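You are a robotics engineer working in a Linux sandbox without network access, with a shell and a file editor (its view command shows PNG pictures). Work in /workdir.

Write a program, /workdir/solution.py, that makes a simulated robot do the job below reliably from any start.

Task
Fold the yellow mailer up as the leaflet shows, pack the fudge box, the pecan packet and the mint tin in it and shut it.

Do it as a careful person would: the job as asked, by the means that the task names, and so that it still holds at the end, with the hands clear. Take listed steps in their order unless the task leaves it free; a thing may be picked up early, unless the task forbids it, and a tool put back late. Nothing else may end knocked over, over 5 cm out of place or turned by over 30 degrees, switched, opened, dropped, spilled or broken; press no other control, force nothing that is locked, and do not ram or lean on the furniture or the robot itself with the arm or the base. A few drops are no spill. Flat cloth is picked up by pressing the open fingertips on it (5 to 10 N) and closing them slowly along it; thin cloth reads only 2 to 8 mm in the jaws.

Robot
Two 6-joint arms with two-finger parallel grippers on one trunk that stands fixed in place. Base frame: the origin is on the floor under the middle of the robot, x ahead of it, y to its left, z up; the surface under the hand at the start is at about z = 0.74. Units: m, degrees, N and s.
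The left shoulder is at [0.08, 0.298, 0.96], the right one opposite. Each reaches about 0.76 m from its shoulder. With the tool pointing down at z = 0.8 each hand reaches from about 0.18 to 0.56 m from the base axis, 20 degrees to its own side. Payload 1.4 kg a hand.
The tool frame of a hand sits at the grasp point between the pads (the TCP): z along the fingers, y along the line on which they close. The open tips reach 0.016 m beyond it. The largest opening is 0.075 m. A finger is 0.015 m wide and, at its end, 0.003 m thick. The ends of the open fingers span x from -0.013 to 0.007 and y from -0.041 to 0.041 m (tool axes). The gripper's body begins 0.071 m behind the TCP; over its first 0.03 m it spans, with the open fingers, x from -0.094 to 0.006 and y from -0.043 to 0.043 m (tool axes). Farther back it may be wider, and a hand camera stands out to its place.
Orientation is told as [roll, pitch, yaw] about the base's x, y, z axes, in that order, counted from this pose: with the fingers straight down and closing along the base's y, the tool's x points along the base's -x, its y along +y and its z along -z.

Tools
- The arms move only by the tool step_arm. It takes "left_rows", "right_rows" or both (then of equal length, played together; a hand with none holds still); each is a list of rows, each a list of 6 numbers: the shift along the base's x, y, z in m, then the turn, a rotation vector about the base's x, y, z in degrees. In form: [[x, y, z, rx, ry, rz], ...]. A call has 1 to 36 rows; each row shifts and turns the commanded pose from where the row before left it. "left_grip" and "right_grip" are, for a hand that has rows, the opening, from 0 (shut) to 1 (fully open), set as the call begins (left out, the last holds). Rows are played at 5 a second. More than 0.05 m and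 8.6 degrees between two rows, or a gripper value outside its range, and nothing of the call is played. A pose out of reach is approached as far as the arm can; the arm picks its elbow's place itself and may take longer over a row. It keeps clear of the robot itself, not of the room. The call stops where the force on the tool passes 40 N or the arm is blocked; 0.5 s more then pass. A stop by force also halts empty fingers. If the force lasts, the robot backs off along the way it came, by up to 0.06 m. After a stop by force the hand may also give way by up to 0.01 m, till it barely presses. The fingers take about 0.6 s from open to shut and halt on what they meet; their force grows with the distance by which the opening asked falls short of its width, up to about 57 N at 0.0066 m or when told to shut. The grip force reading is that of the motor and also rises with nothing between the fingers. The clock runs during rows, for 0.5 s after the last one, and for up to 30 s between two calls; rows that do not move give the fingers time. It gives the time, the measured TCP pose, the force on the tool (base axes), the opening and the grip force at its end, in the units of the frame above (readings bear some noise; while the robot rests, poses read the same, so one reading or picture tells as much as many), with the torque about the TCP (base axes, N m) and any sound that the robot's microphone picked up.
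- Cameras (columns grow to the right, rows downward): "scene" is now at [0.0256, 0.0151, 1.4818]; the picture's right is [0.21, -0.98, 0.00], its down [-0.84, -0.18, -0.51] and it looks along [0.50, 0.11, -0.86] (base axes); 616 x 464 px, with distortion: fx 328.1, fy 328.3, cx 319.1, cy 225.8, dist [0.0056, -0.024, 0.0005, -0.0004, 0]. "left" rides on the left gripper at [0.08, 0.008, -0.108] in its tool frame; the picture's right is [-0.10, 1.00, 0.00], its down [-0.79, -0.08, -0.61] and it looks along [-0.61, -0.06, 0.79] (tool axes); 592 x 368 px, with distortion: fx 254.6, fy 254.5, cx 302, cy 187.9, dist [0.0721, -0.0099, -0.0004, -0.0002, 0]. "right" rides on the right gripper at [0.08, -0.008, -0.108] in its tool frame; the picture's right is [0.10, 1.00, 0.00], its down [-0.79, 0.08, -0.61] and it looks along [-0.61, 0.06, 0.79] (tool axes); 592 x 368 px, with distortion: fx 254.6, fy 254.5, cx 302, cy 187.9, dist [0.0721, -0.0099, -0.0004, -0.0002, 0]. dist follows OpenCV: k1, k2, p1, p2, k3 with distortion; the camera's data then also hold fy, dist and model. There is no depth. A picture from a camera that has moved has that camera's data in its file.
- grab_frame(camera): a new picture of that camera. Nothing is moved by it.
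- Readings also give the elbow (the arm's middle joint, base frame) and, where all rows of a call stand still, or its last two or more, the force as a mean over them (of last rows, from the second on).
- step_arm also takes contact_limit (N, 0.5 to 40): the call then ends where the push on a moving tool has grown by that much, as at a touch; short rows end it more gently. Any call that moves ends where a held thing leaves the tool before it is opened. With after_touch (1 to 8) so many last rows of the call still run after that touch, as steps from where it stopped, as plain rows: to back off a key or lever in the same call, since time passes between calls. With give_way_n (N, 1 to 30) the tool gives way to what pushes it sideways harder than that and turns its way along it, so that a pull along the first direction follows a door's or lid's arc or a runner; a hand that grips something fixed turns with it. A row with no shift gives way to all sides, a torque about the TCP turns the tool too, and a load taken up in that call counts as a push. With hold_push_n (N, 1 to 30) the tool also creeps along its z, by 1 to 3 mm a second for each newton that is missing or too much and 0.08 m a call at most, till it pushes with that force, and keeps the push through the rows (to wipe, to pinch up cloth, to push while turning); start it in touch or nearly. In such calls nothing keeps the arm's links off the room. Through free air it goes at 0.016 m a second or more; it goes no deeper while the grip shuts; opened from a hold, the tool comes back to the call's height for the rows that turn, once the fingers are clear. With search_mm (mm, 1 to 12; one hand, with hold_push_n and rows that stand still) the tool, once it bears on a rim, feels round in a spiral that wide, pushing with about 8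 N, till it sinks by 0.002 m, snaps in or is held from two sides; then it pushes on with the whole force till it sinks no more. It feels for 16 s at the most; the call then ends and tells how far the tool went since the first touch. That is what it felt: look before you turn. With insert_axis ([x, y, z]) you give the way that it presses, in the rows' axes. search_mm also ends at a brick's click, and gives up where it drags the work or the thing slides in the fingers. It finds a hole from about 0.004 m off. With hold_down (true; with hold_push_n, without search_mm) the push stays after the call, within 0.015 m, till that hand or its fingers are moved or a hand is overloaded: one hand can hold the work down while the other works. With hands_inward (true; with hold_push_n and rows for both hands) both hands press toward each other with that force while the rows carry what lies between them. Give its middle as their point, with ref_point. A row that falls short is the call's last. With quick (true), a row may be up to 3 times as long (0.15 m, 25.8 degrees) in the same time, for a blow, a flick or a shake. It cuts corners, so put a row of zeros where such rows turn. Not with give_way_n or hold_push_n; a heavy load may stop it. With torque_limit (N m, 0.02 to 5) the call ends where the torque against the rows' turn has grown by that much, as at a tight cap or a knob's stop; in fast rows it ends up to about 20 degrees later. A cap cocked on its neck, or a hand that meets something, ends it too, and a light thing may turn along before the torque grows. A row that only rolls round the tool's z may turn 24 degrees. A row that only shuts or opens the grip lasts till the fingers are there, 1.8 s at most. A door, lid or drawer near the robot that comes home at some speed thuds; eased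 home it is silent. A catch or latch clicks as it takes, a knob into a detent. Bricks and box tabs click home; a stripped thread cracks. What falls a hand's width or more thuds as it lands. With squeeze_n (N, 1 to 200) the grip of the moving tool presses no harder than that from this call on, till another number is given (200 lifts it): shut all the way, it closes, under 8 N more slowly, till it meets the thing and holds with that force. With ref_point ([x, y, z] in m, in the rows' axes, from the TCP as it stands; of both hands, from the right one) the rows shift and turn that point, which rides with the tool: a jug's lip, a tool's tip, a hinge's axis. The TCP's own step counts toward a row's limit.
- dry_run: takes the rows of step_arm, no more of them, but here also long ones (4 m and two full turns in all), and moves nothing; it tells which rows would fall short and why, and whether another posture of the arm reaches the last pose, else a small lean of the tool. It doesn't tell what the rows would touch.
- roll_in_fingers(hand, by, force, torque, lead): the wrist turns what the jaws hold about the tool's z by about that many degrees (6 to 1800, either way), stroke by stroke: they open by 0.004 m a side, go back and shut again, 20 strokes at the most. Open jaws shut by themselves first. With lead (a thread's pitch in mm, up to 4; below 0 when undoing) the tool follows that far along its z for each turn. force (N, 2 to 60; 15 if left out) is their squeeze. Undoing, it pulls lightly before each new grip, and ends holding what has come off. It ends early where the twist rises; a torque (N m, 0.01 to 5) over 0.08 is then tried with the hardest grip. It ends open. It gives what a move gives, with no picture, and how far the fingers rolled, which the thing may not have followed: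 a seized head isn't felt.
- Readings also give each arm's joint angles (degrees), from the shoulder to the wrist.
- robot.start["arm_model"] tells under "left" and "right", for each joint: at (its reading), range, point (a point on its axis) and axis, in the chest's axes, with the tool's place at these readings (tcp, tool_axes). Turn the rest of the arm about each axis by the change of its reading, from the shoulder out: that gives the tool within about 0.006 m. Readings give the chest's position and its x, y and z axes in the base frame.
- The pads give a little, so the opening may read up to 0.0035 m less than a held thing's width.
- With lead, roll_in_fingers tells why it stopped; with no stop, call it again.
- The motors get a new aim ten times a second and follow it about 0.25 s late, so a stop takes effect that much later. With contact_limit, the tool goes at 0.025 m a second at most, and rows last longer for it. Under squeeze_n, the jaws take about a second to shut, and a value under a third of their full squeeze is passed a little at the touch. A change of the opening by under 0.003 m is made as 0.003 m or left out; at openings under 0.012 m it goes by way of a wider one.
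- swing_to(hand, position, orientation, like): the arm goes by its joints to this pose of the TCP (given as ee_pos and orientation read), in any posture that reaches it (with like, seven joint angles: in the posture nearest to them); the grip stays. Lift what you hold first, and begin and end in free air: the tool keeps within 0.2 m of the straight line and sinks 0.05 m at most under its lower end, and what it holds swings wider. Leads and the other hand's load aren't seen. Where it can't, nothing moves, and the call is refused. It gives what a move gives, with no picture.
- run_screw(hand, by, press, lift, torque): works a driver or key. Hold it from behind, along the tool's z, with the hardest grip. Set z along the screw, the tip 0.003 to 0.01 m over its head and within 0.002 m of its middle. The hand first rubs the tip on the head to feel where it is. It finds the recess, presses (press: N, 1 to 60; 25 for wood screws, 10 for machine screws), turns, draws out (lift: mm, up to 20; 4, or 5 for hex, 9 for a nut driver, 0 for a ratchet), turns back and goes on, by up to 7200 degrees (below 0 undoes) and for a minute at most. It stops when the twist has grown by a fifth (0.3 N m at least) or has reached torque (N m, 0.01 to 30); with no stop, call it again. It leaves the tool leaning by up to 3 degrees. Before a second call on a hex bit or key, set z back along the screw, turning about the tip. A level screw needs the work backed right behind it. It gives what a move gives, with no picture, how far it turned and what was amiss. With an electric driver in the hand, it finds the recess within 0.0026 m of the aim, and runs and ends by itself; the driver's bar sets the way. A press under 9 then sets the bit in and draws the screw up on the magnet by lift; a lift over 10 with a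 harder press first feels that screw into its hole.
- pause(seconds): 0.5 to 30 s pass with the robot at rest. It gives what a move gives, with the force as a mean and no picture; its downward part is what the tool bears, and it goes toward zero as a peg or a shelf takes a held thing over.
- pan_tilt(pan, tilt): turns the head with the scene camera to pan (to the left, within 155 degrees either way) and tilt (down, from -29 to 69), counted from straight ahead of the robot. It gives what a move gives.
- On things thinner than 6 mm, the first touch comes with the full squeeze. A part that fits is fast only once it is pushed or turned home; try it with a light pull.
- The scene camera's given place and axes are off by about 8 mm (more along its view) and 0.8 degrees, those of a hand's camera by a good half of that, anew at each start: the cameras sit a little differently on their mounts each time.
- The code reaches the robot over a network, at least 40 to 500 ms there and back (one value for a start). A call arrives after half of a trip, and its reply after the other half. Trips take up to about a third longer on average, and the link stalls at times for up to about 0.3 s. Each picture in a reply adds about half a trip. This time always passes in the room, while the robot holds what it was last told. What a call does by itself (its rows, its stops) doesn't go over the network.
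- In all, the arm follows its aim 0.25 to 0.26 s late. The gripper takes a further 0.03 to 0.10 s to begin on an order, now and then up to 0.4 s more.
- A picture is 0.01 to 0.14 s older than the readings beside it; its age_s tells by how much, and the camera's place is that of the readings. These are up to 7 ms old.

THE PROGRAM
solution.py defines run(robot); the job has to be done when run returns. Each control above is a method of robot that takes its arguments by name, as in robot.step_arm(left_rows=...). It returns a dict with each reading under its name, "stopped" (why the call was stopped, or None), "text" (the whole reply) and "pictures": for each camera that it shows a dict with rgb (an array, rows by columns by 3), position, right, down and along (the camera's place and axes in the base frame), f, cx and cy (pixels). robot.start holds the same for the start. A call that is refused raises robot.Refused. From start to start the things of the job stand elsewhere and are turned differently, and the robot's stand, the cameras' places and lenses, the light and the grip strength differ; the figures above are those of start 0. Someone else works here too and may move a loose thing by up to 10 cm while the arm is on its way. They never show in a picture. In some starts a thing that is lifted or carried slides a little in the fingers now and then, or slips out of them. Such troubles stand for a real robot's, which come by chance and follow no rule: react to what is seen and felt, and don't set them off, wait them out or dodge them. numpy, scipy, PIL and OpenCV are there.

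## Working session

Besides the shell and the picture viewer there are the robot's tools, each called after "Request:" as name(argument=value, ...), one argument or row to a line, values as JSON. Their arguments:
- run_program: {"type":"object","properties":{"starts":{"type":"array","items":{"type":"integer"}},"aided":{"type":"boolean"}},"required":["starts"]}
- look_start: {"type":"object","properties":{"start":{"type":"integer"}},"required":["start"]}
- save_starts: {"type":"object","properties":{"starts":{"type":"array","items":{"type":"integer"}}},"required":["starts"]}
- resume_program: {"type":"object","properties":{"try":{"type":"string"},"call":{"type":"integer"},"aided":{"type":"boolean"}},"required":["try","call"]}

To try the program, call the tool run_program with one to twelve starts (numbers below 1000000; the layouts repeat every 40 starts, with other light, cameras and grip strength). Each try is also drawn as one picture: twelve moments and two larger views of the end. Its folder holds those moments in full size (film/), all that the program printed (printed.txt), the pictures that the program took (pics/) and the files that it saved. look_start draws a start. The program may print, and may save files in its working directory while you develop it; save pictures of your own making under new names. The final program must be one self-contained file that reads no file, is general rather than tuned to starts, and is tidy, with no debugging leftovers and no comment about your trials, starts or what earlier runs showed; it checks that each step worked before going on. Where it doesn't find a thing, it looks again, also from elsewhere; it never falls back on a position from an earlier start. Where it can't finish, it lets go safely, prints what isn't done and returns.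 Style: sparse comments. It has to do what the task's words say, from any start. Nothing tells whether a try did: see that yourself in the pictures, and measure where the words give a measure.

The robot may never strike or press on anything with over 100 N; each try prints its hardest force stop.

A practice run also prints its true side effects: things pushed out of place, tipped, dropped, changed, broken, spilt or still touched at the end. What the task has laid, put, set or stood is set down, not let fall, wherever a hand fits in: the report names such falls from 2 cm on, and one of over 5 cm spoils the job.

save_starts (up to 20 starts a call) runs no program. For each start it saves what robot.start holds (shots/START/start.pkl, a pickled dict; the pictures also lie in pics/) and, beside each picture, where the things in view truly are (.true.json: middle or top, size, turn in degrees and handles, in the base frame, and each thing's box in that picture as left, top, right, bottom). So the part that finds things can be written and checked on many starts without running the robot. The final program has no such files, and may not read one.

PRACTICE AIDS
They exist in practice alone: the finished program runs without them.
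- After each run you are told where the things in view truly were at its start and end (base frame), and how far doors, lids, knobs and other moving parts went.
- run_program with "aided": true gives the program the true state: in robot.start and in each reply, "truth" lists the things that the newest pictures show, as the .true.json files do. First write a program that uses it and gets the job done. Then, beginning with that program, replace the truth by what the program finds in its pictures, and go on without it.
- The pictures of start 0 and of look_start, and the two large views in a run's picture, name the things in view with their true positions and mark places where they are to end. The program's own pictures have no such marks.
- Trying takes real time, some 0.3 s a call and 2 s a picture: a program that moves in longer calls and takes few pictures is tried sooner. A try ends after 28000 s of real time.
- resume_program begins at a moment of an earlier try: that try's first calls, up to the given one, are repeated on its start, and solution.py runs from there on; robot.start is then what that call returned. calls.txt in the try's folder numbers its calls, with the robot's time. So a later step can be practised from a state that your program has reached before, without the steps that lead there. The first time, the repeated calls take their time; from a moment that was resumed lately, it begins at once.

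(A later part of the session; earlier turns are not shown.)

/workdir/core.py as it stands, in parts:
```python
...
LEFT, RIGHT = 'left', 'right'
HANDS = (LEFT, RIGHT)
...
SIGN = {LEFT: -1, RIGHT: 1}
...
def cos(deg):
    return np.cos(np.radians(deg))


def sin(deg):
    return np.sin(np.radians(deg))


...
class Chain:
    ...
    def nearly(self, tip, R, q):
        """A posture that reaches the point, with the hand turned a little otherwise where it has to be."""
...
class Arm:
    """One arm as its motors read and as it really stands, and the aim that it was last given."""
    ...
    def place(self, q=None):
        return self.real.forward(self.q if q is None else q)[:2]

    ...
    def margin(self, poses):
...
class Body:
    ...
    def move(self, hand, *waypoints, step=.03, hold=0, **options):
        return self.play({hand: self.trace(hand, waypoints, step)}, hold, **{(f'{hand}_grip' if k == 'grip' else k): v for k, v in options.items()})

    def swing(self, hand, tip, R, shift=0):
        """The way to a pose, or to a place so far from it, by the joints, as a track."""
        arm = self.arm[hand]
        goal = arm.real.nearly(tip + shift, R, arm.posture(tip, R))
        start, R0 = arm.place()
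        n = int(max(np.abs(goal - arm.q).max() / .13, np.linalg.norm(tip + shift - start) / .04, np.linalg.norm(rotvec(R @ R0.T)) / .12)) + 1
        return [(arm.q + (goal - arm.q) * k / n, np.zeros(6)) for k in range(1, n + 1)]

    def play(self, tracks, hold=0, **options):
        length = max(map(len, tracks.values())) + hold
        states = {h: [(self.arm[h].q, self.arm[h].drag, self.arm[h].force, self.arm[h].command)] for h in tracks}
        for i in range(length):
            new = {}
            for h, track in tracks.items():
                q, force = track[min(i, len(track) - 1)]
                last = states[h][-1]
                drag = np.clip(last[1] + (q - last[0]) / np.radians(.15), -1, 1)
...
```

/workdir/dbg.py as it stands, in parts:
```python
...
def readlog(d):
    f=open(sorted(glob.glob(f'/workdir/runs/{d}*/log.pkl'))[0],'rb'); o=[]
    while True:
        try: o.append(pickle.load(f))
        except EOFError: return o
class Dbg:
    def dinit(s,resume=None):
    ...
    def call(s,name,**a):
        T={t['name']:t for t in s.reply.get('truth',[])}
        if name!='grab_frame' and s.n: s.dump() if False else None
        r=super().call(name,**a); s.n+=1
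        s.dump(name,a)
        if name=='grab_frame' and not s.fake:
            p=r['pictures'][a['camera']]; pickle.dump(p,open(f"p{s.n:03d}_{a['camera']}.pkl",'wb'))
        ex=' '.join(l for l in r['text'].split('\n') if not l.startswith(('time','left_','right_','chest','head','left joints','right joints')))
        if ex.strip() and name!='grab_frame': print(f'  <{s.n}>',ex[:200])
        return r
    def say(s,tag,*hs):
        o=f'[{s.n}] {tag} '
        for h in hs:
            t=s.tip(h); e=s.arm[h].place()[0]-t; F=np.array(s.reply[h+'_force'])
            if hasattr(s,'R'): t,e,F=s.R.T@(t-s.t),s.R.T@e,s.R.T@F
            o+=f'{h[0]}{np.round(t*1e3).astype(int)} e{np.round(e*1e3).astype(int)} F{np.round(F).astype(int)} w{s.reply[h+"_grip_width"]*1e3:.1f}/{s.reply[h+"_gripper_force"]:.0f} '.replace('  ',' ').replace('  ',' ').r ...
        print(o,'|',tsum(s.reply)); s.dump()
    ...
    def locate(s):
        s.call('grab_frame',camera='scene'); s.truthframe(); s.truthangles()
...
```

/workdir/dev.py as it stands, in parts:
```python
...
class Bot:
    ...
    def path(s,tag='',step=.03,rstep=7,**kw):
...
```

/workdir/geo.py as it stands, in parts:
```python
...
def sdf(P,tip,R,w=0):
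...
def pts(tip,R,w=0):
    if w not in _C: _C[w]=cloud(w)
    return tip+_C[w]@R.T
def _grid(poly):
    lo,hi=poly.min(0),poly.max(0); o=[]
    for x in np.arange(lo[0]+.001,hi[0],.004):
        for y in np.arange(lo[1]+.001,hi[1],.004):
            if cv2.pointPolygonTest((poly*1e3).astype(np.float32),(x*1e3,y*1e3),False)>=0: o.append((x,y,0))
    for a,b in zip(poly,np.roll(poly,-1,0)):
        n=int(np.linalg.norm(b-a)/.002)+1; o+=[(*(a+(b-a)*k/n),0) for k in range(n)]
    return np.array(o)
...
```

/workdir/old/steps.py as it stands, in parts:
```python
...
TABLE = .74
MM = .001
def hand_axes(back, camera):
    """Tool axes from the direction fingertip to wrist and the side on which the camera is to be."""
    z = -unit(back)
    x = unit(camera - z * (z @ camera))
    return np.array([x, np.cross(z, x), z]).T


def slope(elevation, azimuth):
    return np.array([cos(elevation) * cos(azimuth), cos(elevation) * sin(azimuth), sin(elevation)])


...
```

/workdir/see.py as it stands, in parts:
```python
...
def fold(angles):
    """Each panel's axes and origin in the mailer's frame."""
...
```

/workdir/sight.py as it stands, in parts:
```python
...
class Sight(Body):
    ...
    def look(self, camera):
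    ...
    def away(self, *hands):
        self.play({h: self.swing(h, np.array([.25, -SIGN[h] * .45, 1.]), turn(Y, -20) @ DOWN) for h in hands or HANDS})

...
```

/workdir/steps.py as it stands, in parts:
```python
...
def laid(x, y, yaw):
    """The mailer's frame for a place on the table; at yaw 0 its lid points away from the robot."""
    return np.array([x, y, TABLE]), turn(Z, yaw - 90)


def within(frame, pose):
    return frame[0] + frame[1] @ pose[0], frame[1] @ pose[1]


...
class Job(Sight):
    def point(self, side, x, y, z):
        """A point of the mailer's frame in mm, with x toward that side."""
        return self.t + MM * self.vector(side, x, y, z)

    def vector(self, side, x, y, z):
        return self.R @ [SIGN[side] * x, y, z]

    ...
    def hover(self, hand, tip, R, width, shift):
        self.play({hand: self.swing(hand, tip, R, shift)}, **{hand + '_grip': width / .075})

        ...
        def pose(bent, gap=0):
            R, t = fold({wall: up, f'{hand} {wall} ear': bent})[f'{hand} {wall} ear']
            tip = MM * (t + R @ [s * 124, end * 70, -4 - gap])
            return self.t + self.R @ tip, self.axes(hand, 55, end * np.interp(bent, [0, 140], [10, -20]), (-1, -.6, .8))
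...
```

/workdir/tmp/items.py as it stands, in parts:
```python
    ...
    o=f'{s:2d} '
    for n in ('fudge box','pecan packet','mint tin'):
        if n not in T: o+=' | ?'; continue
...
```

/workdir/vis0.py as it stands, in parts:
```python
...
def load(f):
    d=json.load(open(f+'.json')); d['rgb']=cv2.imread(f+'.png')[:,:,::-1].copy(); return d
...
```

```bash
cd /workdir; cat > solution.py <<'E'
import sys; sys.path.insert(0,'/workdir')
from dbg import *
from steps import *
ITEMS={'fudge box':(.085,.048,.018),'pecan packet':(.075,.05,.017),'mint tin':(.07,.044,.017)}
def grasp(c,yaw,lean):
    a=slope(0,yaw)
    return c+(.004+.0065*abs(sin(lean)))*Z-a*.005*np.tan(np.radians(lean)),hand_axes(Z*cos(lean)+a*sin(lean),a)
class B(Dbg,Job):
    def find(s,name):
        s.call('grab_frame',camera='scene')
        for t in s.reply.get('truth',[]):
            if t['name']==name:
                print(name,t['centre'],t['yaw'],t['tilt'])
                return s.gauge[0]+s.gauge[1]@np.r_[t['centre'][:2],TABLE],t['yaw']
        return {'fudge box':(np.array([.3,.4,TABLE]),22),'pecan packet':(np.array([.55,.33,TABLE]),74),'mint tin':(np.array([.4,-.37,TABLE]),0)}[name]
    def pack(s,name,floor):
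        c,yaw=s.find(name); h=LEFT if c[1]>0 else RIGHT; size=ITEMS[name]
        yaw=max((yaw,yaw+180),key=lambda a:s.arm[h].margin([grasp(c,a,5)]))
        tip,R=grasp(c,yaw,5)
        s.hover(h,tip,R,.075,.09*Z); s.move(h,(None,),hold=1); s.look(h)
        s.move(h,(tip,R),step=.02,hold=1); s.say('down',h)
        s.move(h,(None,),grip=0,squeeze_n=15,hold=6); s.say('grip',h)
        s.move(h,(tip+.11*Z,),step=.02)
        goal,G=grasp(s.point(h,0,0,floor),s.yaw()+(0 if h==RIGHT else 180),5)
        over=goal*[1,1,0]+(TABLE+.1)*Z
        s.play({h:s.swing(h,over+s.vector(h,.06,-.03,0),G)})
        s.move(h,(over+s.vector(h,0,-.015,0),),(over-.02*Z,),step=.02,hold=1); s.say('over',h)
        s.move(h,(goal+.01*Z,),(goal-.002*Z,),(None,None,-2*Z),step=.008,hold=1); s.say('set',h)
        s.move(h,(goal,None,0*Z),grip=(size[1]+.008)/.075,squeeze_n=200,hold=3); s.say('open',h)
        s.move(h,(over-.02*Z,),(over+s.vector(h,.03,-.02,.01),),(over+s.vector(h,.12,-.03,.04),),step=.02)
        s.away(h); s.find(name); s.locate(); s.say('packed')
def run(robot):
    b=B(robot); b.dinit(('065',246))
    b.pack('fudge box',2.7); b.pack('pecan packet',20.7); b.pack('mint tin',37.7)
    if b.fake: return
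    for x,y in ((.19,.21),(.16,.21),(.17,.1),(.17,.35),(.2,.49),(.15,.45)):
        p,R=b.arm[LEFT].pose(b.reply); d=np.array([x,y,.76])-p
        a=np.degrees(np.arctan2(.298-y,.08-x)); w=np.degrees(Rotation.from_matrix(hand_axes(Z,slope(0,a))@R.T).as_rotvec())
        print(x,y,robot.dry_run(left_rows=[[0,-.1,0,0,0,0],[*(d+[0,.1,0]),*w]])['text'][:300])
E
python3 fake.py | tail -1
```

```text
ok t 73.5
```

Request:
resume_program(
  try="065_start0",
  call=246,
  aided=true,
)

```text
start 0: the program ran to its end; ended at 617 s after 51 calls; force stops 0; side effects: none; picture: runs/066_start0/film.png
truly, at the start (base frame, m): yellow mailer middle [0.4, 0.108, 0.741], turned -89.0 degrees; fudge box middle [0.301, 0.407, 0.749], turned -158.0 degrees; yellow mailer inside top [0.404, 0.108, 0.743], turned -89.0 degrees; pecan packet middle [0.553, 0.327, 0.748], turned -106.0 degrees; mint tin middle [0.438, -0.321, 0.748], turned 178.0 degrees; yellow mailer right front ear middle [0.317, -0.007, 0.741], turned to -0.0 degrees (shut 90.0, open 0.0); yellow mailer left front ear middle [0.313, 0.22, 0.741], turned to -0.0 degrees (shut 90.0, open 0.0); yellow mailer right outer wall middle [0.402, -0.018, 0.741], turned to -0.0 degrees (shut 90.0, open 0.0); yellow mailer front wall middle [0.314, 0.106, 0.741], turned to 0.0 degrees (shut 90.0, open 0.0); yellow mailer right wall top middle [0.403, -0.054, 0.741], turned to 0.0 degrees (shut 90.0, open 0.0); yellow mailer left wall top middle [0.398, 0.27, 0.741], turned to 0.0 degrees (shut 90.0, open 0.0); yellow mailer right inner wall middle [0.403, -0.089, 0.741], turned to 0.0 degrees (shut 90.0, open 0.0); yellow mailer left inner wall middle [0.397, 0.305, 0.741], turned to 0.0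 degrees (shut 90.0, open 0.0); yellow mailer left outer wall middle [0.398, 0.234, 0.741], turned to -0.0 degrees (shut 90.0, open 0.0); yellow mailer left back ear middle [0.483, 0.223, 0.741], turned to 0.0 degrees (shut 90.0, open 0.0); yellow mailer right back ear middle [0.487, -0.004, 0.741], turned to 0.0 degrees (shut 90.0, open 0.0)
truly, at the end (base frame, m): yellow mailer middle [0.302, -0.085, 0.741], turned -54.0 degrees; fudge box middle [0.292, -0.098, 0.752], turned 122.0 degrees; yellow mailer inside top [0.305, -0.083, 0.743], turned -54.0 degrees; pecan packet middle [0.408, -0.005, 0.748], turned 96.0 degrees; mint tin middle [0.326, -0.069, 0.761], turned -55.0 degrees; yellow mailer right front ear middle [0.329, -0.176, 0.773], turned to 89.5 degrees (shut 90.0, open 0.0); yellow mailer right wall top middle [0.354, -0.159, 0.807], turned to 87.3 degrees (shut 90.0, open 0.0); yellow mailer right lid wing middle [0.408, -0.139, 0.859], turned to 0.8 degrees (shut 90.0, open 0.0); yellow mailer right outer wall middle [0.356, -0.161, 0.774], turned to 89.6 degrees (shut 90.0, open 0.0); yellow mailer right inner wall middle [0.352, -0.155, 0.775], turned to 92.1 degrees (shut 90.0, open 0.0); yellow mailer front wall middle [0.257, -0.117, 0.774], turned to 89.4 degrees (shut 90.0, open 0.0); yellow mailer tuck flap middle [0.346, -0.053, 0.94], turned to 4.0 degrees (shut 90.0, open 0.0); yellow mailer left lid wing middle [0.285, 0.033, 0.859], turned to 1.3 degrees (shut 90.0, open 0.0); yellow mailer lid middle [0.347, -0.053, 0.859], turned to -0.1 degrees (shut 90.0, open 0.0)
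truly, parts that move: yellow mailer right front ear turns from 90 (shut) to 0 (open) degrees: -0 at the start, -0 to 90.1 on the way, 89.5 at the end; yellow mailer left front ear turns from 90 (shut) to 0 (open) degrees: -0 at the start, -0 to 89.6 on the way, 89.5 at the end; yellow mailer right outer wall turns from 90 (shut) to 0 (open) degrees: -0 at the start, -0 to 90.4 on the way, 89.6 at the end; yellow mailer front wall turns from 90 (shut) to 0 (open) degrees: 0 at the start, 0 to 89.4 on the way, 89.4 at the end; yellow mailer right wall top turns from 90 (shut) to 0 (open) degrees: 0 at the start, 0 to 98.9 on the way, 87.3 at the end; yellow mailer left wall top turns from 90 (shut) to 0 (open) degrees: 0 at the start, 0 to 89 on the way, 87.7 at the end; yellow mailer right inner wall turns from 90 (shut) to 0 (open) degrees: 0 at the start, 0 to 108.5 on the way, 92.1 at the end; yellow mailer left inner wall turns from 90 (shut) to 0 (open) degrees: 0 at the start, 0 to 91.6 on the way, 91.6 at the end
.6 rt=87.3 ri=92.1 L=1 lw=1 
[271] set l[-3 -4 18] e[4 4 5] F[0 -2 1] w49.5/9  | M[0.302, -0.092, 0.741] y-56 t0 B=91 lbe=90 lo=89.6 lt=87.8 li=91.6 ro=89.6 rt=87.3 ri=92.1 L=1 lw=1 
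[272] open l[-5 -5 21] e[6 5 4] F[-1 -1 0] w57.7/0  | M[0.3, -0.093, 0.741] y-56 t0 B=91 lbe=90 lo=89.6 lt=87.8 li=91.6 ro=89.6 rt=87.3 ri=92.1 L=1 lw=1 
pecan packet [0.408, -0.005, 0.748] 96.0 0
[276] packed  | M[0.3, -0.093, 0.741] y-56 t0 F=89 rfe=90 ro=89.6 rt=87.3 ri=92.1 L=1 
mint tin [0.397, -0.369, 0.748] 173.0 0
[281] down r[277 -78 4] e[6 5 1] F[0 1 2] w74.9/0  | M[0.3, -0.093, 0.741] y-56 t0 F=89 B=91 lo=89.6 lt=87.8 rt=87.3 ri=92.1 L=1 lw=1 
[282] grip r[280 -78 3] e[3 5 1] F[0 1 5] w43.7/15  | M[0.3, -0.093, 0.741] y-56 t0 F=89 B=91 lo=89.6 lt=87.8 rt=87.3 ri=92.1 L=1 lw=1 
[285] over r[-1 0 77] e[1 0 3] F[0 -1 0] w43.7/15  | M[0.301, -0.087, 0.741] y-53 t0 F=89 B=91 lo=89.6 lt=87.8 rt=87.3 ri=92.1 lw=1 
  <286> the right forearm leant on something, up to 13 N
[286] set r[-7 42 59] e[7 -42 -19] F[0 0 2] w43.7/16  | M[0.303, -0.086, 0.757] y-53 t16 F=89 B=90 lo=89.6 lt=87.8 rt=87.3 ri=92.1 L=9 lw=1 T=22 
  <287> the right forearm leant on something, up to 12 N
[287] open r[0 1 38] e[-1 -1 4] F[0 1 -1] w51.9/0  | M[0.302, -0.085, 0.748] y-54 t7 F=89 B=89 lo=89.6 lt=87.7 rt=87.3 ri=92.1 L=-6 lw=1 T=4 
mint tin [0.326, -0.069, 0.761] -55.0 28
[291] packed  | M[0.302, -0.085, 0.741] y-54 t0 F=89 ro=89.6 rt=87.3 ri=92.1 lw=1 T=4 
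0.19 0.21 left hand would fall short: row 2 (row 2: the arm would meet the robot's body; short by 0.186 m and 26.0 degrees; no clear posture reaches the last pose from here; it does with the tool turned by [-2.0, 15.0, 0.0] degrees about the base axes)
0.16 0.21 left hand would fall short: row 2 (row 2: the arm would meet the robot's body; short by 0.195 m and 32.0 degrees; no clear posture reaches the last pose from here)
0.17 0.1 left hand would fall short: row 2 (row 2: the arm would meet the robot's body; short by 0.247 m and 45.0 degrees; no clear posture reaches the last pose from here)
0.17 0.35 left hand would fall short: row 2 (row 2: the arm would meet the robot's body; short by 0.179 m and 25.0 degrees; no clear posture reaches the last pose from here)
0.2 0.49 every row is in reach
0.15 0.45 left hand would fall short: row 2 (row 2: the arm would meet the robot's body; short by 0.187 m and 45.0 degrees; no clear posture reaches the last pose from here; it does with the tool turned by [-14.0, -5.0, 0.0] degrees about the base axes)
```

```bash
cd /workdir; head -22 runs/066_start0/printed.txt | cut -c1-220
```

```text
fudge box [0.301, 0.407, 0.749] -158.0 0
[251] down l[-402 -108 5] e[-4 11 0] F[1 0 5] w74.9/0  | M[0.398, 0.001, 0.741] y-90 t0 F=89 B=89 lbe=90 lo=89.6 lt=87.9 li=91.5 L=-1 
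[252] grip l[-406 -107 4] e[-1 10 1] F[-1 0 4] w48.0/17  | M[0.398, 0.001, 0.741] y-90 t0 F=89 B=89 lbe=90 lo=89.6 lt=87.9 li=91.5 L=-1 
[255] over l[0 -4 78] e[1 4 2] F[-2 -2 -1] w48.0/17  | M[0.402, -0.006, 0.741] y-93 t0 F=89 B=89 rfe=90 lbe=90 lo=89.6 lt=87.9 li=91.5 ro=89.6 rt=87.3 ri=92.1 L=-1 
  <256> the left forearm leant on something, up to 6 N
[256] set l[1 -1 9] e[-1 1 -4] F[1 0 5] w48.0/17  | M[0.404, 0.001, 0.741] y-94 t0 F=89 B=88 rfe=90 lbe=90 lo=89.6 lt=87.8 li=91.5 ro=89.6 rt=87.3 ri=92.1 L=-10 
[257] open l[2 0 11] e[-1 0 -4] F[-1 0 0] w55.8/0  | M[0.402, 0.001, 0.742] y-93 t1 F=89 B=87 rfe=90 lbe=90 lo=89.6 lt=87.8 li=91.5 ro=89.6 rt=87.3 ri=92.1 L=-9 
fudge box [0.409, -0.012, 0.752] 98.0 0
[261] packed  | M[0.412, -0.004, 0.741] y-85 t0 lt=87.8 
pecan packet [0.553, 0.327, 0.748] -106.0 0
[266] down l[-316 165 6] e[-2 5 -1] F[1 0 2] w74.9/0  | M[0.412, -0.004, 0.741] y-85 t0 F=89 B=89 lbe=90 lo=89.6 lt=87.8 li=91.5 ri=92.1 L=-1 
[267] grip l[-317 164 6] e[-1 5 -1] F[0 -1 4] w49.9/9  | M[0.412, -0.004, 0.741] y-85 t0 F=89 B=89 lbe=90 lo=89.6 lt=87.8 li=91.5 ri=92.1 L=-1 
[270] over l[-1 -1 79] e[2 1 1] F[-2 -1 0] w49.5/9  | M[0.302, -0.092, 0.741] y-56 t0 B=91 lbe=90 lo=89.6 lt=87.8 li=91.6 rt=87.3 ri=92.1 L=1 lw=1 
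[271] set l[-3 -4 18] e[4 4 5] F[0 -2 1] w49.5/9  | M[0.302, -0.092, 0.741] y-56 t0 B=91 lbe=90 lo=89.6 lt=87.8 li=91.6 ro=89.6 rt=87.3 ri=92.1 L=1 lw=1 
[272] open l[-5 -5 21] e[6 5 4] F[-1 -1 0] w57.7/0  | M[0.3, -0.093, 0.741] y-56 t0 B=91 lbe=90 lo=89.6 lt=87.8 li=91.6 ro=89.6 rt=87.3 ri=92.1 L=1 lw=1 
pecan packet [0.408, -0.005, 0.748] 96.0 0
[276] packed  | M[0.3, -0.093, 0.741] y-56 t0 F=89 rfe=90 ro=89.6 rt=87.3 ri=92.1 L=1 
mint tin [0.397, -0.369, 0.748] 173.0 0
[281] down r[277 -78 4] e[6 5 1] F[0 1 2] w74.9/0  | M[0.3, -0.093, 0.741] y-56 t0 F=89 B=91 lo=89.6 lt=87.8 rt=87.3 ri=92.1 L=1 lw=1 
[282] grip r[280 -78 3] e[3 5 1] F[0 1 5] w43.7/15  | M[0.3, -0.093, 0.741] y-56 t0 F=89 B=91 lo=89.6 lt=87.8 rt=87.3 ri=92.1 L=1 lw=1 
[285] over r[-1 0 77] e[1 0 3] F[0 -1 0] w43.7/15  | M[0.301, -0.087, 0.741] y-53 t0 F=89 B=91 lo=89.6 lt=87.8 rt=87.3 ri=92.1 lw=1 
  <286> the right forearm leant on something, up to 13 N
```

View /workdir/runs/066_start0/film.png

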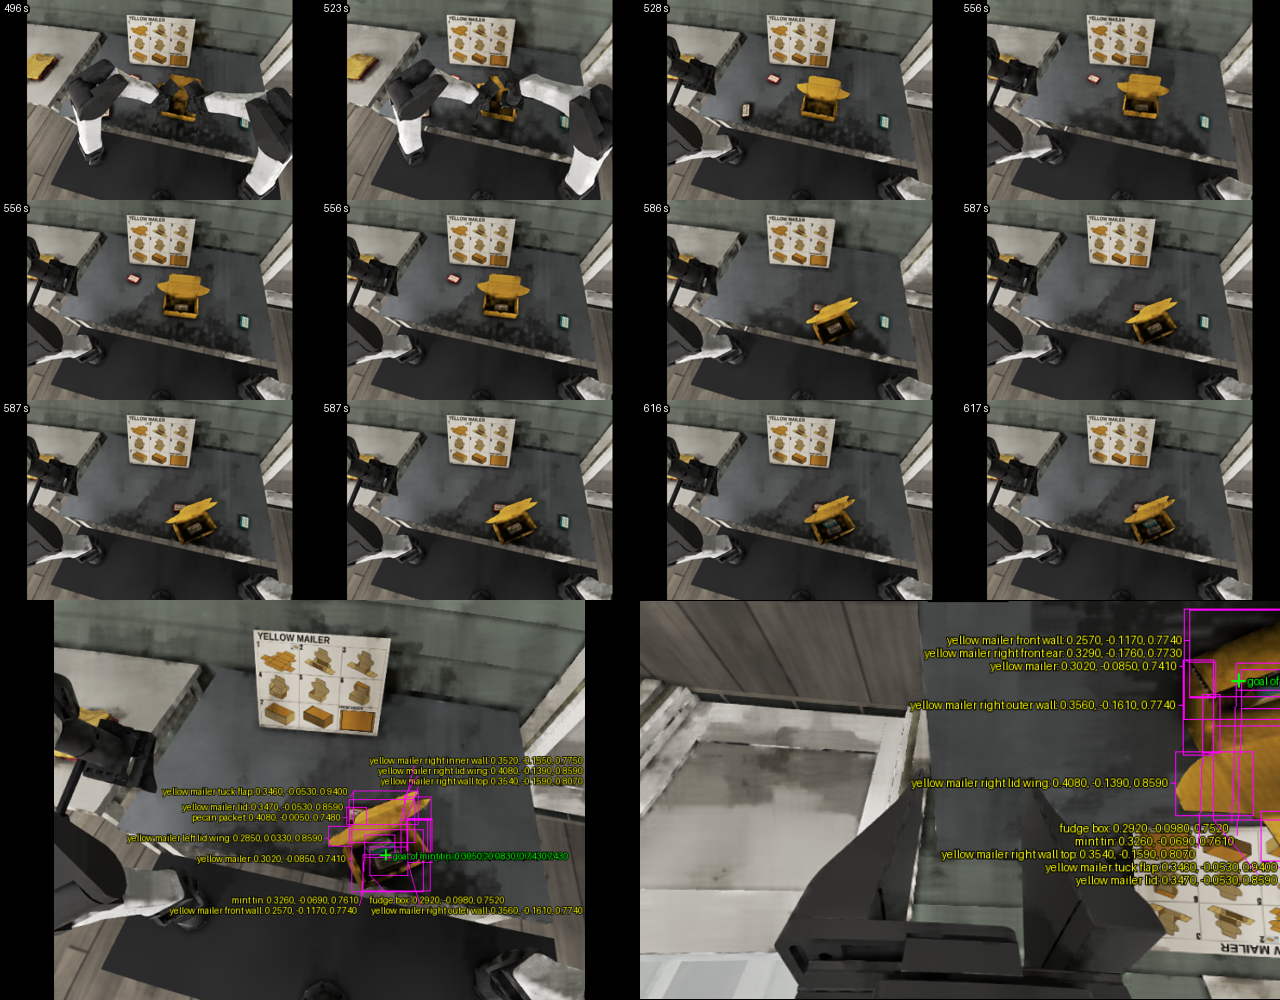

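```bash
cd /workdir; python3 - <<'E'
s=open('core.py').read()
s=s.replace('''    def play(self, tracks, hold=0, **options):''','''    def glide(self, hand, tip, R):
        """Like a swing, but the fingertips keep to the straight line."""
        arm, track = self.arm[hand], self.swing(hand, tip, R)
        line = np.linspace(arm.place()[0], tip, len(track) + 1)[1:]
        return [(arm.real.nearly(point, arm.place(q)[1], q), force) for point, (q, force) in zip(line, track)]

    def play(self, tracks, hold=0, **options):''')
open('core.py','w').write(s)
E
cat > solution.py <<'E'
import sys; sys.path.insert(0,'/workdir')
from dbg import *
from steps import *
ITEMS={'fudge box':(.085,.048,.018),'pecan packet':(.075,.05,.017),'mint tin':(.07,.044,.017)}
def grasp(c,yaw,lean):
    a=slope(0,yaw)
    return c+(.003+.0065*abs(sin(lean)))*Z-a*.005*np.tan(np.radians(lean)),hand_axes(Z*cos(lean)+a*sin(lean),a)
class B(Dbg,Job):
    def find(s,name):
        s.call('grab_frame',camera='scene')
        for t in s.reply.get('truth',[]):
            if t['name']==name:
                print(name,t['centre'],t['yaw'],t['tilt'])
                return s.gauge[0]+s.gauge[1]@np.r_[t['centre'][:2],TABLE],t['yaw']
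        return {'fudge box':(np.array([.3,.4,TABLE]),22),'pecan packet':(np.array([.55,.33,TABLE]),74),'mint tin':(np.array([.4,-.37,TABLE]),0)}[name]
    def pick(s,h,c,yaw,lean):
        tip,R=grasp(c,yaw,lean)
        s.hover(h,tip,R,.075,-.08*R[:,2]); s.move(h,(None,),hold=1); s.look(h)
        s.move(h,(tip,R),step=.02,hold=1); s.say('down',h)
        s.move(h,(None,),grip=0,squeeze_n=15,hold=6); s.say('grip',h)
        s.move(h,(tip+.035*Z,),step=.02)
    def pack(s,name,floor):
        c,yaw=s.find(name); h=LEFT if c[1]>0 else RIGHT; size=ITEMS[name]; arm=s.arm[h]
        best=max((arm.margin([grasp(c,a,33)]),a) for a in (yaw,yaw+180)); print(best)
        if best[0]<5:
            best=max((arm.margin([grasp(c,a,0)]),a) for a in (yaw,yaw+180)); print(best)
            s.pick(h,c,best[1],0)
            tip,R=grasp(np.array([.45,-SIGN[h]*.42,TABLE]),180,0)
            s.play({h:s.glide(h,tip+.03*Z,R)}); s.move(h,(tip,),(None,None,-2*Z),step=.01,hold=1)
            s.move(h,(None,None,0*Z),grip=1,squeeze_n=200,hold=3); s.move(h,(tip+.08*Z,)); s.away(h)
            c,yaw=s.find(name)
            best=max((arm.margin([grasp(c,a,33)]),a) for a in (yaw,yaw+180)); print(best)
        s.pick(h,c,best[1],33)
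        at=lambda x,y,z: grasp(s.point(h,x,y,z),s.yaw()-90,33)
        s.play({h:s.glide(h,*at(240,-20,35))})
        s.move(h,at(170,-20,40),at(150,-20,85),at(20,-20,85),at(0,-5,85),step=.03)
        s.move(h,at(0,4,80),step=.01,hold=1); s.say('over',h); s.look(h)
        s.move(h,at(0,4,floor+10),at(0,4,floor-2),(None,None,-2*Z),step=.01,hold=1); s.say('set',h)
        s.move(h,(*at(0,4,floor),0*Z),grip=(size[1]+.016)/.075,squeeze_n=200,hold=3); s.say('open',h)
        s.move(h,at(0,0,floor+30),at(0,-20,90),at(160,-30,110),step=.025)
        s.away(h); s.find(name); s.locate(); s.say('packed')
def run(robot):
    b=B(robot); b.dinit(('065',246))
    b.pack('fudge box',2.7); b.pack('pecan packet',20.7); b.pack('mint tin',37.7)
E
python3 fake.py | tail -1
```

```text
(-1, 22.0)Traceback (most recent call last):
  File "/workdir/fake.py", line 28, in <module>
    os.chdir('/workdir/tmp'); f=Fake(int(sys.argv[1]) if len(sys.argv)>1 else 0); runpy.run_path('/workdir/solution.py')['run'](f); print('ok t',f.t)
                                                                                  ~~~~~~~~~~~~~~~~~~~~~~~~~~~~~~~~~~~~~~~~~~~~~^^^
  File "/workdir/solution.py", line 44, in run
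    b.pack('fudge box',2.7); b.pack('pecan packet',20.7); b.pack('mint tin',37.7)
    ~~~~~~^^^^^^^^^^^^^^^^^
  File "/workdir/solution.py", line 33, in pack
    s.pick(h,c,best[1],33)
    ~~~~~~^^^^^^^^^^^^^^^^
  File "/workdir/solution.py", line 18, in pick
    s.hover(h,tip,R,.075,-.08*R[:,2]); s.move(h,(None,),hold=1); s.look(h)
    ~~~~~~~^^^^^^^^^^^^^^^^^^^^^^^^^^
  File "/workdir/steps.py", line 75, in hover
    self.play({hand: self.swing(hand, tip, R, shift)}, **{hand + '_grip': width / .075})
                     ~~~~~~~~~~^^^^^^^^^^^^^^^^^^^^^
  File "/workdir/core.py", line 203, in swing
    goal = arm.real.nearly(tip + shift, R, arm.posture(tip, R))
                                           ~~~~~~~~~~~^^^^^^^^
  File "/workdir/core.py", line 136, in posture
    raise OutOfReach(f'the {self.name} hand cannot reach {np.round(tip, 3)}')
core.OutOfReach: the left hand cannot reach [0.298 0.413 0.747]
```

```bash
cd /workdir; python3 - <<'E'
s=open('solution.py').read()
s=s.replace("""        return {'fudge box':(np.array([.3,.4,TABLE]),22),'pecan packet':(np.array([.55,.33,TABLE]),74),'mint tin':(np.array([.4,-.37,TABLE]),0)}[name]""","        return FK[name]")
s=s.replace("class B(","FK={'fudge box':(np.array([.3,.4,TABLE]),22),'pecan packet':(np.array([.55,.33,TABLE]),74),'mint tin':(np.array([.4,-.37,TABLE]),0)}\nclass B(")
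s=s.replace("            c,yaw=s.find(name)\n            best","            FK[name]=np.array([.45,-SIGN[h]*.42,TABLE]),0\n            c,yaw=s.find(name)\n            best")
open('solution.py','w').write(s)
E
python3 fake.py | grep -v '^\['
```

```text
fudge box [0.301, 0.407, 0.749] -158.0 0
(-1, 22.0)
(np.float64(33.63529032254567), -158.0)
fudge box [0.301, 0.407, 0.749] -158.0 0
(-1, 22.0)Traceback (most recent call last):
  File "/workdir/fake.py", line 28, in <module>
    os.chdir('/workdir/tmp'); f=Fake(int(sys.argv[1]) if len(sys.argv)>1 else 0); runpy.run_path('/workdir/solution.py')['run'](f); print('ok t',f.t)
                                                                                  ~~~~~~~~~~~~~~~~~~~~~~~~~~~~~~~~~~~~~~~~~~~~~^^^
  File "/workdir/solution.py", line 46, in run
    b.pack('fudge box',2.7); b.pack('pecan packet',20.7); b.pack('mint tin',37.7)
    ~~~~~~^^^^^^^^^^^^^^^^^
  File "/workdir/solution.py", line 35, in pack
    s.pick(h,c,best[1],33)
    ~~~~~~^^^^^^^^^^^^^^^^
  File "/workdir/solution.py", line 19, in pick
    s.hover(h,tip,R,.075,-.08*R[:,2]); s.move(h,(None,),hold=1); s.look(h)
    ~~~~~~~^^^^^^^^^^^^^^^^^^^^^^^^^^
  File "/workdir/steps.py", line 75, in hover
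    self.play({hand: self.swing(hand, tip, R, shift)}, **{hand + '_grip': width / .075})
                     ~~~~~~~~~~^^^^^^^^^^^^^^^^^^^^^
  File "/workdir/core.py", line 203, in swing
    goal = arm.real.nearly(tip + shift, R, arm.posture(tip, R))
                                           ~~~~~~~~~~~^^^^^^^^
  File "/workdir/core.py", line 136, in posture
    raise OutOfReach(f'the {self.name} hand cannot reach {np.round(tip, 3)}')
core.OutOfReach: the left hand cannot reach [0.298 0.413 0.747]
```

```bash
cd /workdir; sed -i "s/            if t\['name'\]==name:/            if t['name']==name and not s.fake:/" solution.py; python3 fake.py | grep -v '^\['
```

```text
(-1, 22)
(np.float64(33.21742353247483), 202)
(np.float64(50.63295831780639), 180)
(np.float64(43.67479364956578), 254)
(np.float64(28.0957967506102), 180)
ok t 82.8
```

Request:
resume_program(
  try="065_start0",
  call=246,
  aided=true,
)

```text
start 0: the program ran to its end; ended at 628 s after 63 calls; force stops 0; side effects: none; picture: runs/067_start0/film.png
truly, at the start (base frame, m): yellow mailer middle [0.4, 0.108, 0.741], turned -89.0 degrees; fudge box middle [0.301, 0.407, 0.749], turned -158.0 degrees; yellow mailer inside top [0.404, 0.108, 0.743], turned -89.0 degrees; pecan packet middle [0.553, 0.327, 0.748], turned -106.0 degrees; mint tin middle [0.438, -0.321, 0.748], turned 178.0 degrees; yellow mailer right front ear middle [0.317, -0.007, 0.741], turned to -0.0 degrees (shut 90.0, open 0.0); yellow mailer left front ear middle [0.313, 0.22, 0.741], turned to -0.0 degrees (shut 90.0, open 0.0); yellow mailer right outer wall middle [0.402, -0.018, 0.741], turned to -0.0 degrees (shut 90.0, open 0.0); yellow mailer front wall middle [0.314, 0.106, 0.741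], turned to 0.0 degrees (shut 90.0, open 0.0); yellow mailer right wall top middle [0.403, -0.054, 0.741], turned to 0.0 degrees (shut 90.0, open 0.0); yellow mailer left wall top middle [0.398, 0.27, 0.741], turned to 0.0 degrees (shut 90.0, open 0.0); yellow mailer right inner wall middle [0.403, -0.089, 0.741], turned to 0.0 degrees (shut 90.0, open 0.0); yellow mailer left inner wall middle [0.397, 0.305, 0.741], turned to 0.0 degrees (shut 90.0, open 0.0); yellow mailer left outer wall middle [0.398, 0.234, 0.741], turned to -0.0 degrees (shut 90.0, open 0.0); yellow mailer left back ear middle [0.483, 0.223, 0.741], turned to 0.0 degrees (shut 90.0, open 0.0); yellow mailer right back ear middle [0.487, -0.004, 0.741], turned to 0.0 degrees (shut 90.0, open 0.0)
truly, at the end (base frame, m): yellow mailer middle [0.399, 0.001, 0.741], turned -90.0 degrees; fudge box middle [0.396, 0.002, 0.752], turned -180.0 degrees; yellow mailer inside top [0.403, 0.001, 0.743], turned -90.0 degrees; pecan packet middle [0.403, -0.006, 0.769], turned -179.0 degrees; mint tin middle [0.398, -0.003, 0.786], turned -177.0 degrees; yellow mailer left lid wing middle [0.454, 0.107, 0.859], turned to 0.8 degrees (shut 90.0, open 0.0); yellow mailer left wall top middle [0.398, 0.091, 0.807], turned to 87.9 degrees (shut 90.0, open 0.0); yellow mailer left front ear middle [0.368, 0.091, 0.773], turned to 89.5 degrees (shut 90.0, open 0.0)
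truly, parts that move: yellow mailer right front ear turns from 90 (shut) to 0 (open) degrees: -0 at the start, -0 to 89.5 on the way, 89.5 at the end; yellow mailer left front ear turns from 90 (shut) to 0 (open) degrees: -0 at the start, -0 to 89.5 on the way, 89.5 at the end; yellow mailer right outer wall turns from 90 (shut) to 0 (open) degrees: -0 at the start, -0 to 89.6 on the way, 89.6 at the end; yellow mailer front wall turns from 90 (shut) to 0 (open) degrees: 0 at the start, 0 to 89.3 on the way, 89.3 at the end; yellow mailer right wall top turns from 90 (shut) to 0 (open) degrees: 0 at the start, 0 to 87.3 on the way, 87.3 at the end; yellow mailer left wall top turns from 90 (shut) to 0 (open) degrees: 0 at the start, 0 to 87.9 on the way, 87.9 at the end; yellow mailer right inner wall turns from 90 (shut) to 0 (open) degrees: 0 at the start, 0 to 92.1 on the way, 92.1 at the end; yellow mailer left inner wall turns from 90 (shut) to 0 (open) degrees: 0 at the start, 0 to 91.5 on the way, 91.5 at the end
-1 
[268] over l[-4 3 82] e[4 4 5] F[-1 -1 0] w48.0/17  | M[0.398, 0.001, 0.741] y-90 t0 F=89 B=89 lo=89.6 lt=87.9 li=91.5 ro=89.6 rt=87.3 ri=92.1 L=-1 
[270] set l[-2 2 11] e[2 5 -4] F[-1 -3 10] w48.0/16  | M[0.398, 0.001, 0.741] y-90 t0 F=89 B=89 lfe=90 rfe=90 lo=89.6 lt=87.9 li=91.5 ro=89.6 rt=87.3 ri=92.1 L=-1 
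[271] open l[0 3 13] e[0 4 -3] F[1 0 1] w63.6/0  | M[0.399, 0.001, 0.741] y-90 t0 F=89 B=89 lfe=90 rfe=90 lo=89.6 lt=87.9 li=91.5 ro=89.6 rt=87.3 ri=92.1 L=-1 
fudge box [0.396, 0.004, 0.752] 180.0 0
[275] packed  | M[0.399, 0.001, 0.741] y-90 t0 F=89 lfe=90 lt=87.9 
pecan packet [0.553, 0.327, 0.748] -106.0 0
(np.float64(45.19547892765355), -106.0)
[280] down l[-330 147 10] e[0 8 -3] F[0 -3 7] w74.5/0  | M[0.399, 0.001, 0.741] y-90 t0 F=89 B=89 lo=89.6 lt=87.9 li=91.5 rt=87.3 ri=92.1 L=-1 
[281] grip l[-330 149 10] e[0 6 -3] F[2 -1 5] w49.1/14  | M[0.399, 0.001, 0.741] y-90 t0 F=89 B=89 lo=89.6 lt=87.9 li=91.5 rt=87.3 ri=92.1 L=-1 
[285] over l[-2 2 85] e[2 5 2] F[-1 -1 0] w49.1/14  | M[0.399, 0.001, 0.741] y-90 t0 F=89 B=89 lo=89.6 lt=87.9 li=91.5 ro=89.6 rt=87.3 ri=92.1 L=-1 
[287] set l[-4 0 29] e[4 7 -4] F[-1 -2 11] w49.1/14  | M[0.399, 0.001, 0.741] y-90 t0 F=89 B=89 lfe=90 rfe=90 lo=89.6 lt=87.9 li=91.5 ro=89.6 rt=87.3 ri=92.1 L=-1 
[288] open l[-4 1 28] e[4 6 0] F[0 -1 0] w66.3/0  | M[0.399, 0.001, 0.741] y-90 t0 F=89 B=89 lfe=90 rfe=90 lo=89.6 lt=87.9 li=91.5 ro=89.6 rt=87.3 ri=92.1 L=-1 
pecan packet [0.402, -0.002, 0.769] 179.0 0
[292] packed  | M[0.399, 0.001, 0.741] y-90 t0 F=89 lfe=90 lt=87.9 
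mint tin [0.397, -0.369, 0.748] 173.0 0
(np.float64(32.439838838862435), 173.0)
[297] down r[369 -7 6] e[1 8 1] F[-2 -6 9] w74.9/0  | M[0.399, 0.001, 0.741] y-90 t0 F=89 B=89 rfe=90 lt=87.9 ro=89.6 rt=87.3 ri=92.1 L=-1 
[298] grip r[373 3 5] e[-2 -2 1] F[-1 -2 1] w44.1/12  | M[0.399, 0.001, 0.741] y-90 t0 F=89 B=89 rfe=90 lt=87.9 ro=89.6 rt=87.3 ri=92.1 L=-1 
[302] over r[2 7 84] e[-2 1 3] F[2 -1 0] w44.1/12  | M[0.399, 0.001, 0.741] y-90 t0 F=89 B=89 lfe=90 rfe=90 lo=89.6 lt=87.9 li=91.5 ro=89.6 rt=87.3 ri=92.1 L=-1 
[304] set r[2 5 44] e[-2 2 -2] F[0 -1 8] w44.1/12  | M[0.399, 0.001, 0.741] y-90 t0 F=89 B=89 lfe=90 rfe=90 lo=89.6 lt=87.9 li=91.5 ro=89.6 rt=87.3 ri=92.1 L=-1 
[305] open r[0 8 45] e[0 -1 -1] F[0 1 0] w59.7/0  | M[0.399, 0.001, 0.741] y-90 t0 F=89 B=89 lfe=90 rfe=90 lo=89.6 lt=87.9 li=91.5 ro=89.6 rt=87.3 ri=92.1 L=-1 
mint tin [0.398, -0.003, 0.786] -177.0 0
[309] packed  | M[0.399, 0.001, 0.741] y-90 t0 F=89 lfe=90 lt=87.9
```

```bash
cd /workdir; cat > tmp/lid2.py <<'E'
import sys; sys.path.insert(0,'/workdir')
from dbg import *
from steps import *
import geo
st=pickle.load(open('shots/0/start.pkl','rb'))
A={h:Arm(st,h) for h in HANDS}
def low(tip,R,w=0): return (geo.pts(tip,R,w)[:,2].min()-TABLE)*1e3
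def gridp(poly):
    return np.r_[geo._grid(poly[:,:2]*1e-3)]*1e3
GP={n:gridp(p[3]) for n,p in PANELS.items()}
BOX={'front':90,'back':90}
for h in HANDS: BOX.update({h+' wall':90,h+' rim':90,h+' liner':90,h+' front ear':90,h+' back ear':90})
def clear(ang,tip,R,w=0,skip=()):
    F=fold({**BOX,**ang}); d={n:geo.sdf(MM*(GP[n]@F[n][0].T+F[n][1]),tip,R,w).min()*1e3-1.35 for n in PANELS if n not in skip}
    n=min(d,key=d.get); return f'{n[:7]}:{d[n]:.0f}'
def grip(panel,point,out,along,lean,camera,angles):
    R,t=fold(angles)[panel]
    return MM*(t+R@point),hand_axes(R@(out*cos(lean)+along*sin(lean)),-camera*R@along)
if __name__=='__main__':
  for pt in ((120,186),(122,178)):
   for lean in (45,50,55,60):
    S=[(w,0) for w in (0,30,60,97)]+[(97,l) for l in (20,30,35,40,45,50)]
    An=[{'back':89,'lid':l,'right wing':w,'left wing':w} for w,l in S]
    G=[grip('right wing',np.array([*pt,0]),X,Y,lean,1,a) for a in An]
    print(pt,lean,[clear(a,*g,.0027,('right wing',)) for a,g in zip(An[3::2],G[3::2])],[int(low(*within(laid(.4,0,0),g))) for g in G[5:]])
    for x in (.40,.42,.44,.46):
        P=[within(laid(x,0,0),g) for g in G]
        print('   ',x,[int(A[RIGHT].margin(P[:k])) for k in range(1,len(P)+1)])
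E
python3 tmp/lid2.py
```

```text
(120, 186) 45 ['lid:17', 'lid:17', 'lid:17', 'front:4'] [39, 21, 3, -13, -31]
    0.4 [41, 41, 40, 38, 13, 5, 2, 0, -1, -1]
    0.42 [37, 37, 37, 37, 21, 13, 10, 2, -1, -1]
    0.44 [34, 34, 34, 34, 29, 21, 18, 3, -1, -1]
    0.46 [30, 30, 30, 30, 30, 29, 20, 4, -1, -1]
(120, 186) 50 ['lid:17', 'lid:17', 'lid:17', 'right r:7'] [51, 33, 15, -2, -20]
    0.4 [38, 38, 38, 38, 16, 7, 3, 1, 0, -1]
    0.42 [35, 35, 35, 35, 24, 15, 11, 9, 0, -1]
    0.44 [32, 32, 32, 32, 32, 23, 19, 17, 1, -1]
    0.46 [27, 27, 27, 27, 27, 27, 27, 18, 2, -1]
(120, 186) 55 ['flap:11', 'flap:11', 'flap:11', 'right l:7'] [64, 45, 27, 9, -8]
    0.4 [36, 36, 36, 36, 20, 10, 6, 2, 0, -1]
    0.42 [33, 33, 33, 33, 28, 18, 14, 10, 8, -1]
    0.44 [29, 29, 29, 29, 29, 26, 22, 18, 15, -1]
    0.46 [25, 25, 25, 25, 25, 25, 25, 25, 16, 0]
(120, 186) 60 ['flap:-6', 'flap:-6', 'flap:-6', 'flap:-6'] [77, 58, 39, 21, 2]
    0.4 [33, 33, 33, 33, 24, 13, 8, 5, 1, 0]
    0.42 [30, 30, 30, 30, 30, 21, 16, 13, 9, 7]
    0.44 [26, 26, 26, 26, 26, 26, 24, 21, 17, 13]
    0.46 [22, 22, 22, 22, 22, 22, 22, 22, 22, 14]
(122, 178) 45 ['lid:18', 'lid:18', 'right w:11', 'front:-2'] [31, 13, -3, -20, -37]
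    0.4 [42, 42, 39, 37, 13, 6, 3, 0, -1, -1]
    0.42 [39, 39, 39, 39, 21, 14, 11, 0, -1, -1]
    0.44 [35, 35, 35, 35, 29, 22, 18, 1, -1, -1]
    0.46 [31, 31, 31, 31, 31, 30, 19, 3, -1, -1]
(122, 178) 50 ['lid:18', 'lid:18', 'right r:11', 'front:1'] [43, 25, 7, -9, -26]
    0.4 [40, 40, 40, 40, 17, 8, 5, 2, -1, -1]
    0.42 [37, 37, 37, 37, 25, 16, 13, 10, -1, -1]
    0.44 [33, 33, 33, 33, 33, 24, 21, 16, 0, -1]
    0.46 [29, 29, 29, 29, 29, 29, 29, 17, 1, -1]
(122, 178) 55 ['flap:5', 'flap:5', 'flap:5', 'right l:2'] [56, 38, 19, 2, -15]
    0.4 [37, 37, 37, 37, 20, 11, 7, 4, 1, -1]
    0.42 [34, 34, 34, 34, 28, 19, 15, 12, 9, -1]
    0.44 [31, 31, 31, 31, 31, 27, 23, 20, 14, -1]
    0.46 [26, 26, 26, 26, 26, 26, 26, 26, 15, 0]
(122, 178) 60 ['flap:-13', 'flap:-13', 'flap:-13', 'flap:-13'] [69, 51, 32, 13, -4]
    0.4 [35, 35, 35, 35, 25, 14, 10, 6, 3, 1]
    0.42 [32, 32, 32, 32, 32, 22, 18, 14, 11, 9]
    0.44 [28, 28, 28, 28, 28, 28, 26, 22, 19, 12]
    0.46 [24, 24, 24, 24, 24, 24, 24, 24, 24, 13]
```

```bash
cd /workdir; cat > tmp/lid3.py <<'E'
exec(open('tmp/lid2.py').read().split("if __name__")[0])
def on(panel,x,v,ang):
    R,t=fold({**BOX,**ang})[panel]; return MM*(t+R@[x,v,-2.5]),R[:,2]
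for x in (.40,.43):
 for az in (-90,-70,-55):
  for cam in ((1,0,0),(0,-1,0)):
    o=[];P=[]
    for L,T,e in ((42,0,65),(43,30,60),(44,60,55),(45,90,48),(46,118,42),(56,116,40),(66,112,38)):
        a={'lid':L,'flap':T,'left wing':90,'right wing':90}
        p,n=on('flap',20,223.7+38,a); R=hand_axes(slope(e,az),np.array(cam,float))
        P.append(within(laid(x,0,0),(p,R))); o.append(clear(a,p,R))
    print(x,az,cam,o,int(A[RIGHT].margin(P)))
for x in (.40,.43):
 for e,az in ((65,180),(55,180),(70,200)):
    o=[];P=[]
    for L in (35,42,66,90):
        a={'lid':L,'flap':0,'left wing':90,'right wing':90}
        p,n=on('lid',-25,119+45,a); R=hand_axes(slope(e,az),-X)
        P.append(within(laid(x,0,0),(p,R))); o.append(clear(a,p,R))
    print(x,e,az,o,int(A[LEFT].margin(P)))
E
python3 tmp/lid3.py
```

```text
0.4 -90 (1, 0, 0) ['flap:-1', 'flap:0', 'flap:0', 'flap:1', 'flap:0', 'flap:0', 'flap:0'] 4
0.4 -90 (0, -1, 0) ['flap:-2', 'flap:-1', 'flap:-0', 'flap:1', 'flap:-1', 'flap:-1', 'flap:-1'] 4
0.4 -70 (1, 0, 0) ['flap:-1', 'flap:0', 'flap:0', 'flap:0', 'flap:-1', 'flap:-1', 'flap:-1'] 8
0.4 -70 (0, -1, 0) ['flap:-2', 'flap:-2', 'flap:-0', 'flap:-0', 'flap:-2', 'flap:-2', 'flap:-3'] 8
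0.4 -55 (1, 0, 0) ['flap:-1', 'flap:-0', 'flap:-0', 'flap:-1', 'flap:-1', 'flap:-1', 'flap:-1'] 16
0.4 -55 (0, -1, 0) ['flap:-2', 'flap:-2', 'flap:-0', 'flap:-1', 'flap:-3', 'flap:-3', 'flap:-4'] 16
0.43 -90 (1, 0, 0) ['flap:-1', 'flap:0', 'flap:0', 'flap:1', 'flap:0', 'flap:0', 'flap:0'] 16
0.43 -90 (0, -1, 0) ['flap:-2', 'flap:-1', 'flap:-0', 'flap:1', 'flap:-1', 'flap:-1', 'flap:-1'] 16
0.43 -70 (1, 0, 0) ['flap:-1', 'flap:0', 'flap:0', 'flap:0', 'flap:-1', 'flap:-1', 'flap:-1'] 20
0.43 -70 (0, -1, 0) ['flap:-2', 'flap:-2', 'flap:-0', 'flap:-0', 'flap:-2', 'flap:-2', 'flap:-3'] 20
0.43 -55 (1, 0, 0) ['flap:-1', 'flap:-0', 'flap:-0', 'flap:-1', 'flap:-1', 'flap:-1', 'flap:-1'] 28
0.43 -55 (0, -1, 0) ['flap:-2', 'flap:-2', 'flap:-0', 'flap:-1', 'flap:-3', 'flap:-3', 'flap:-4'] 28
0.4 65 180 ['lid:-1', 'lid:-2', 'lid:-1', 'lid:-1'] 28
0.4 55 180 ['lid:-2', 'lid:-2', 'lid:-2', 'lid:-1'] 32
0.4 70 200 ['flap:-3', 'lid:-1', 'lid:-1', 'lid:-0'] 24
0.43 65 180 ['lid:-1', 'lid:-2', 'lid:-1', 'lid:-1'] 31
0.43 55 180 ['lid:-2', 'lid:-2', 'lid:-2', 'lid:-1'] 34
0.43 70 200 ['flap:-3', 'lid:-1', 'lid:-1', 'lid:-0'] 27
```

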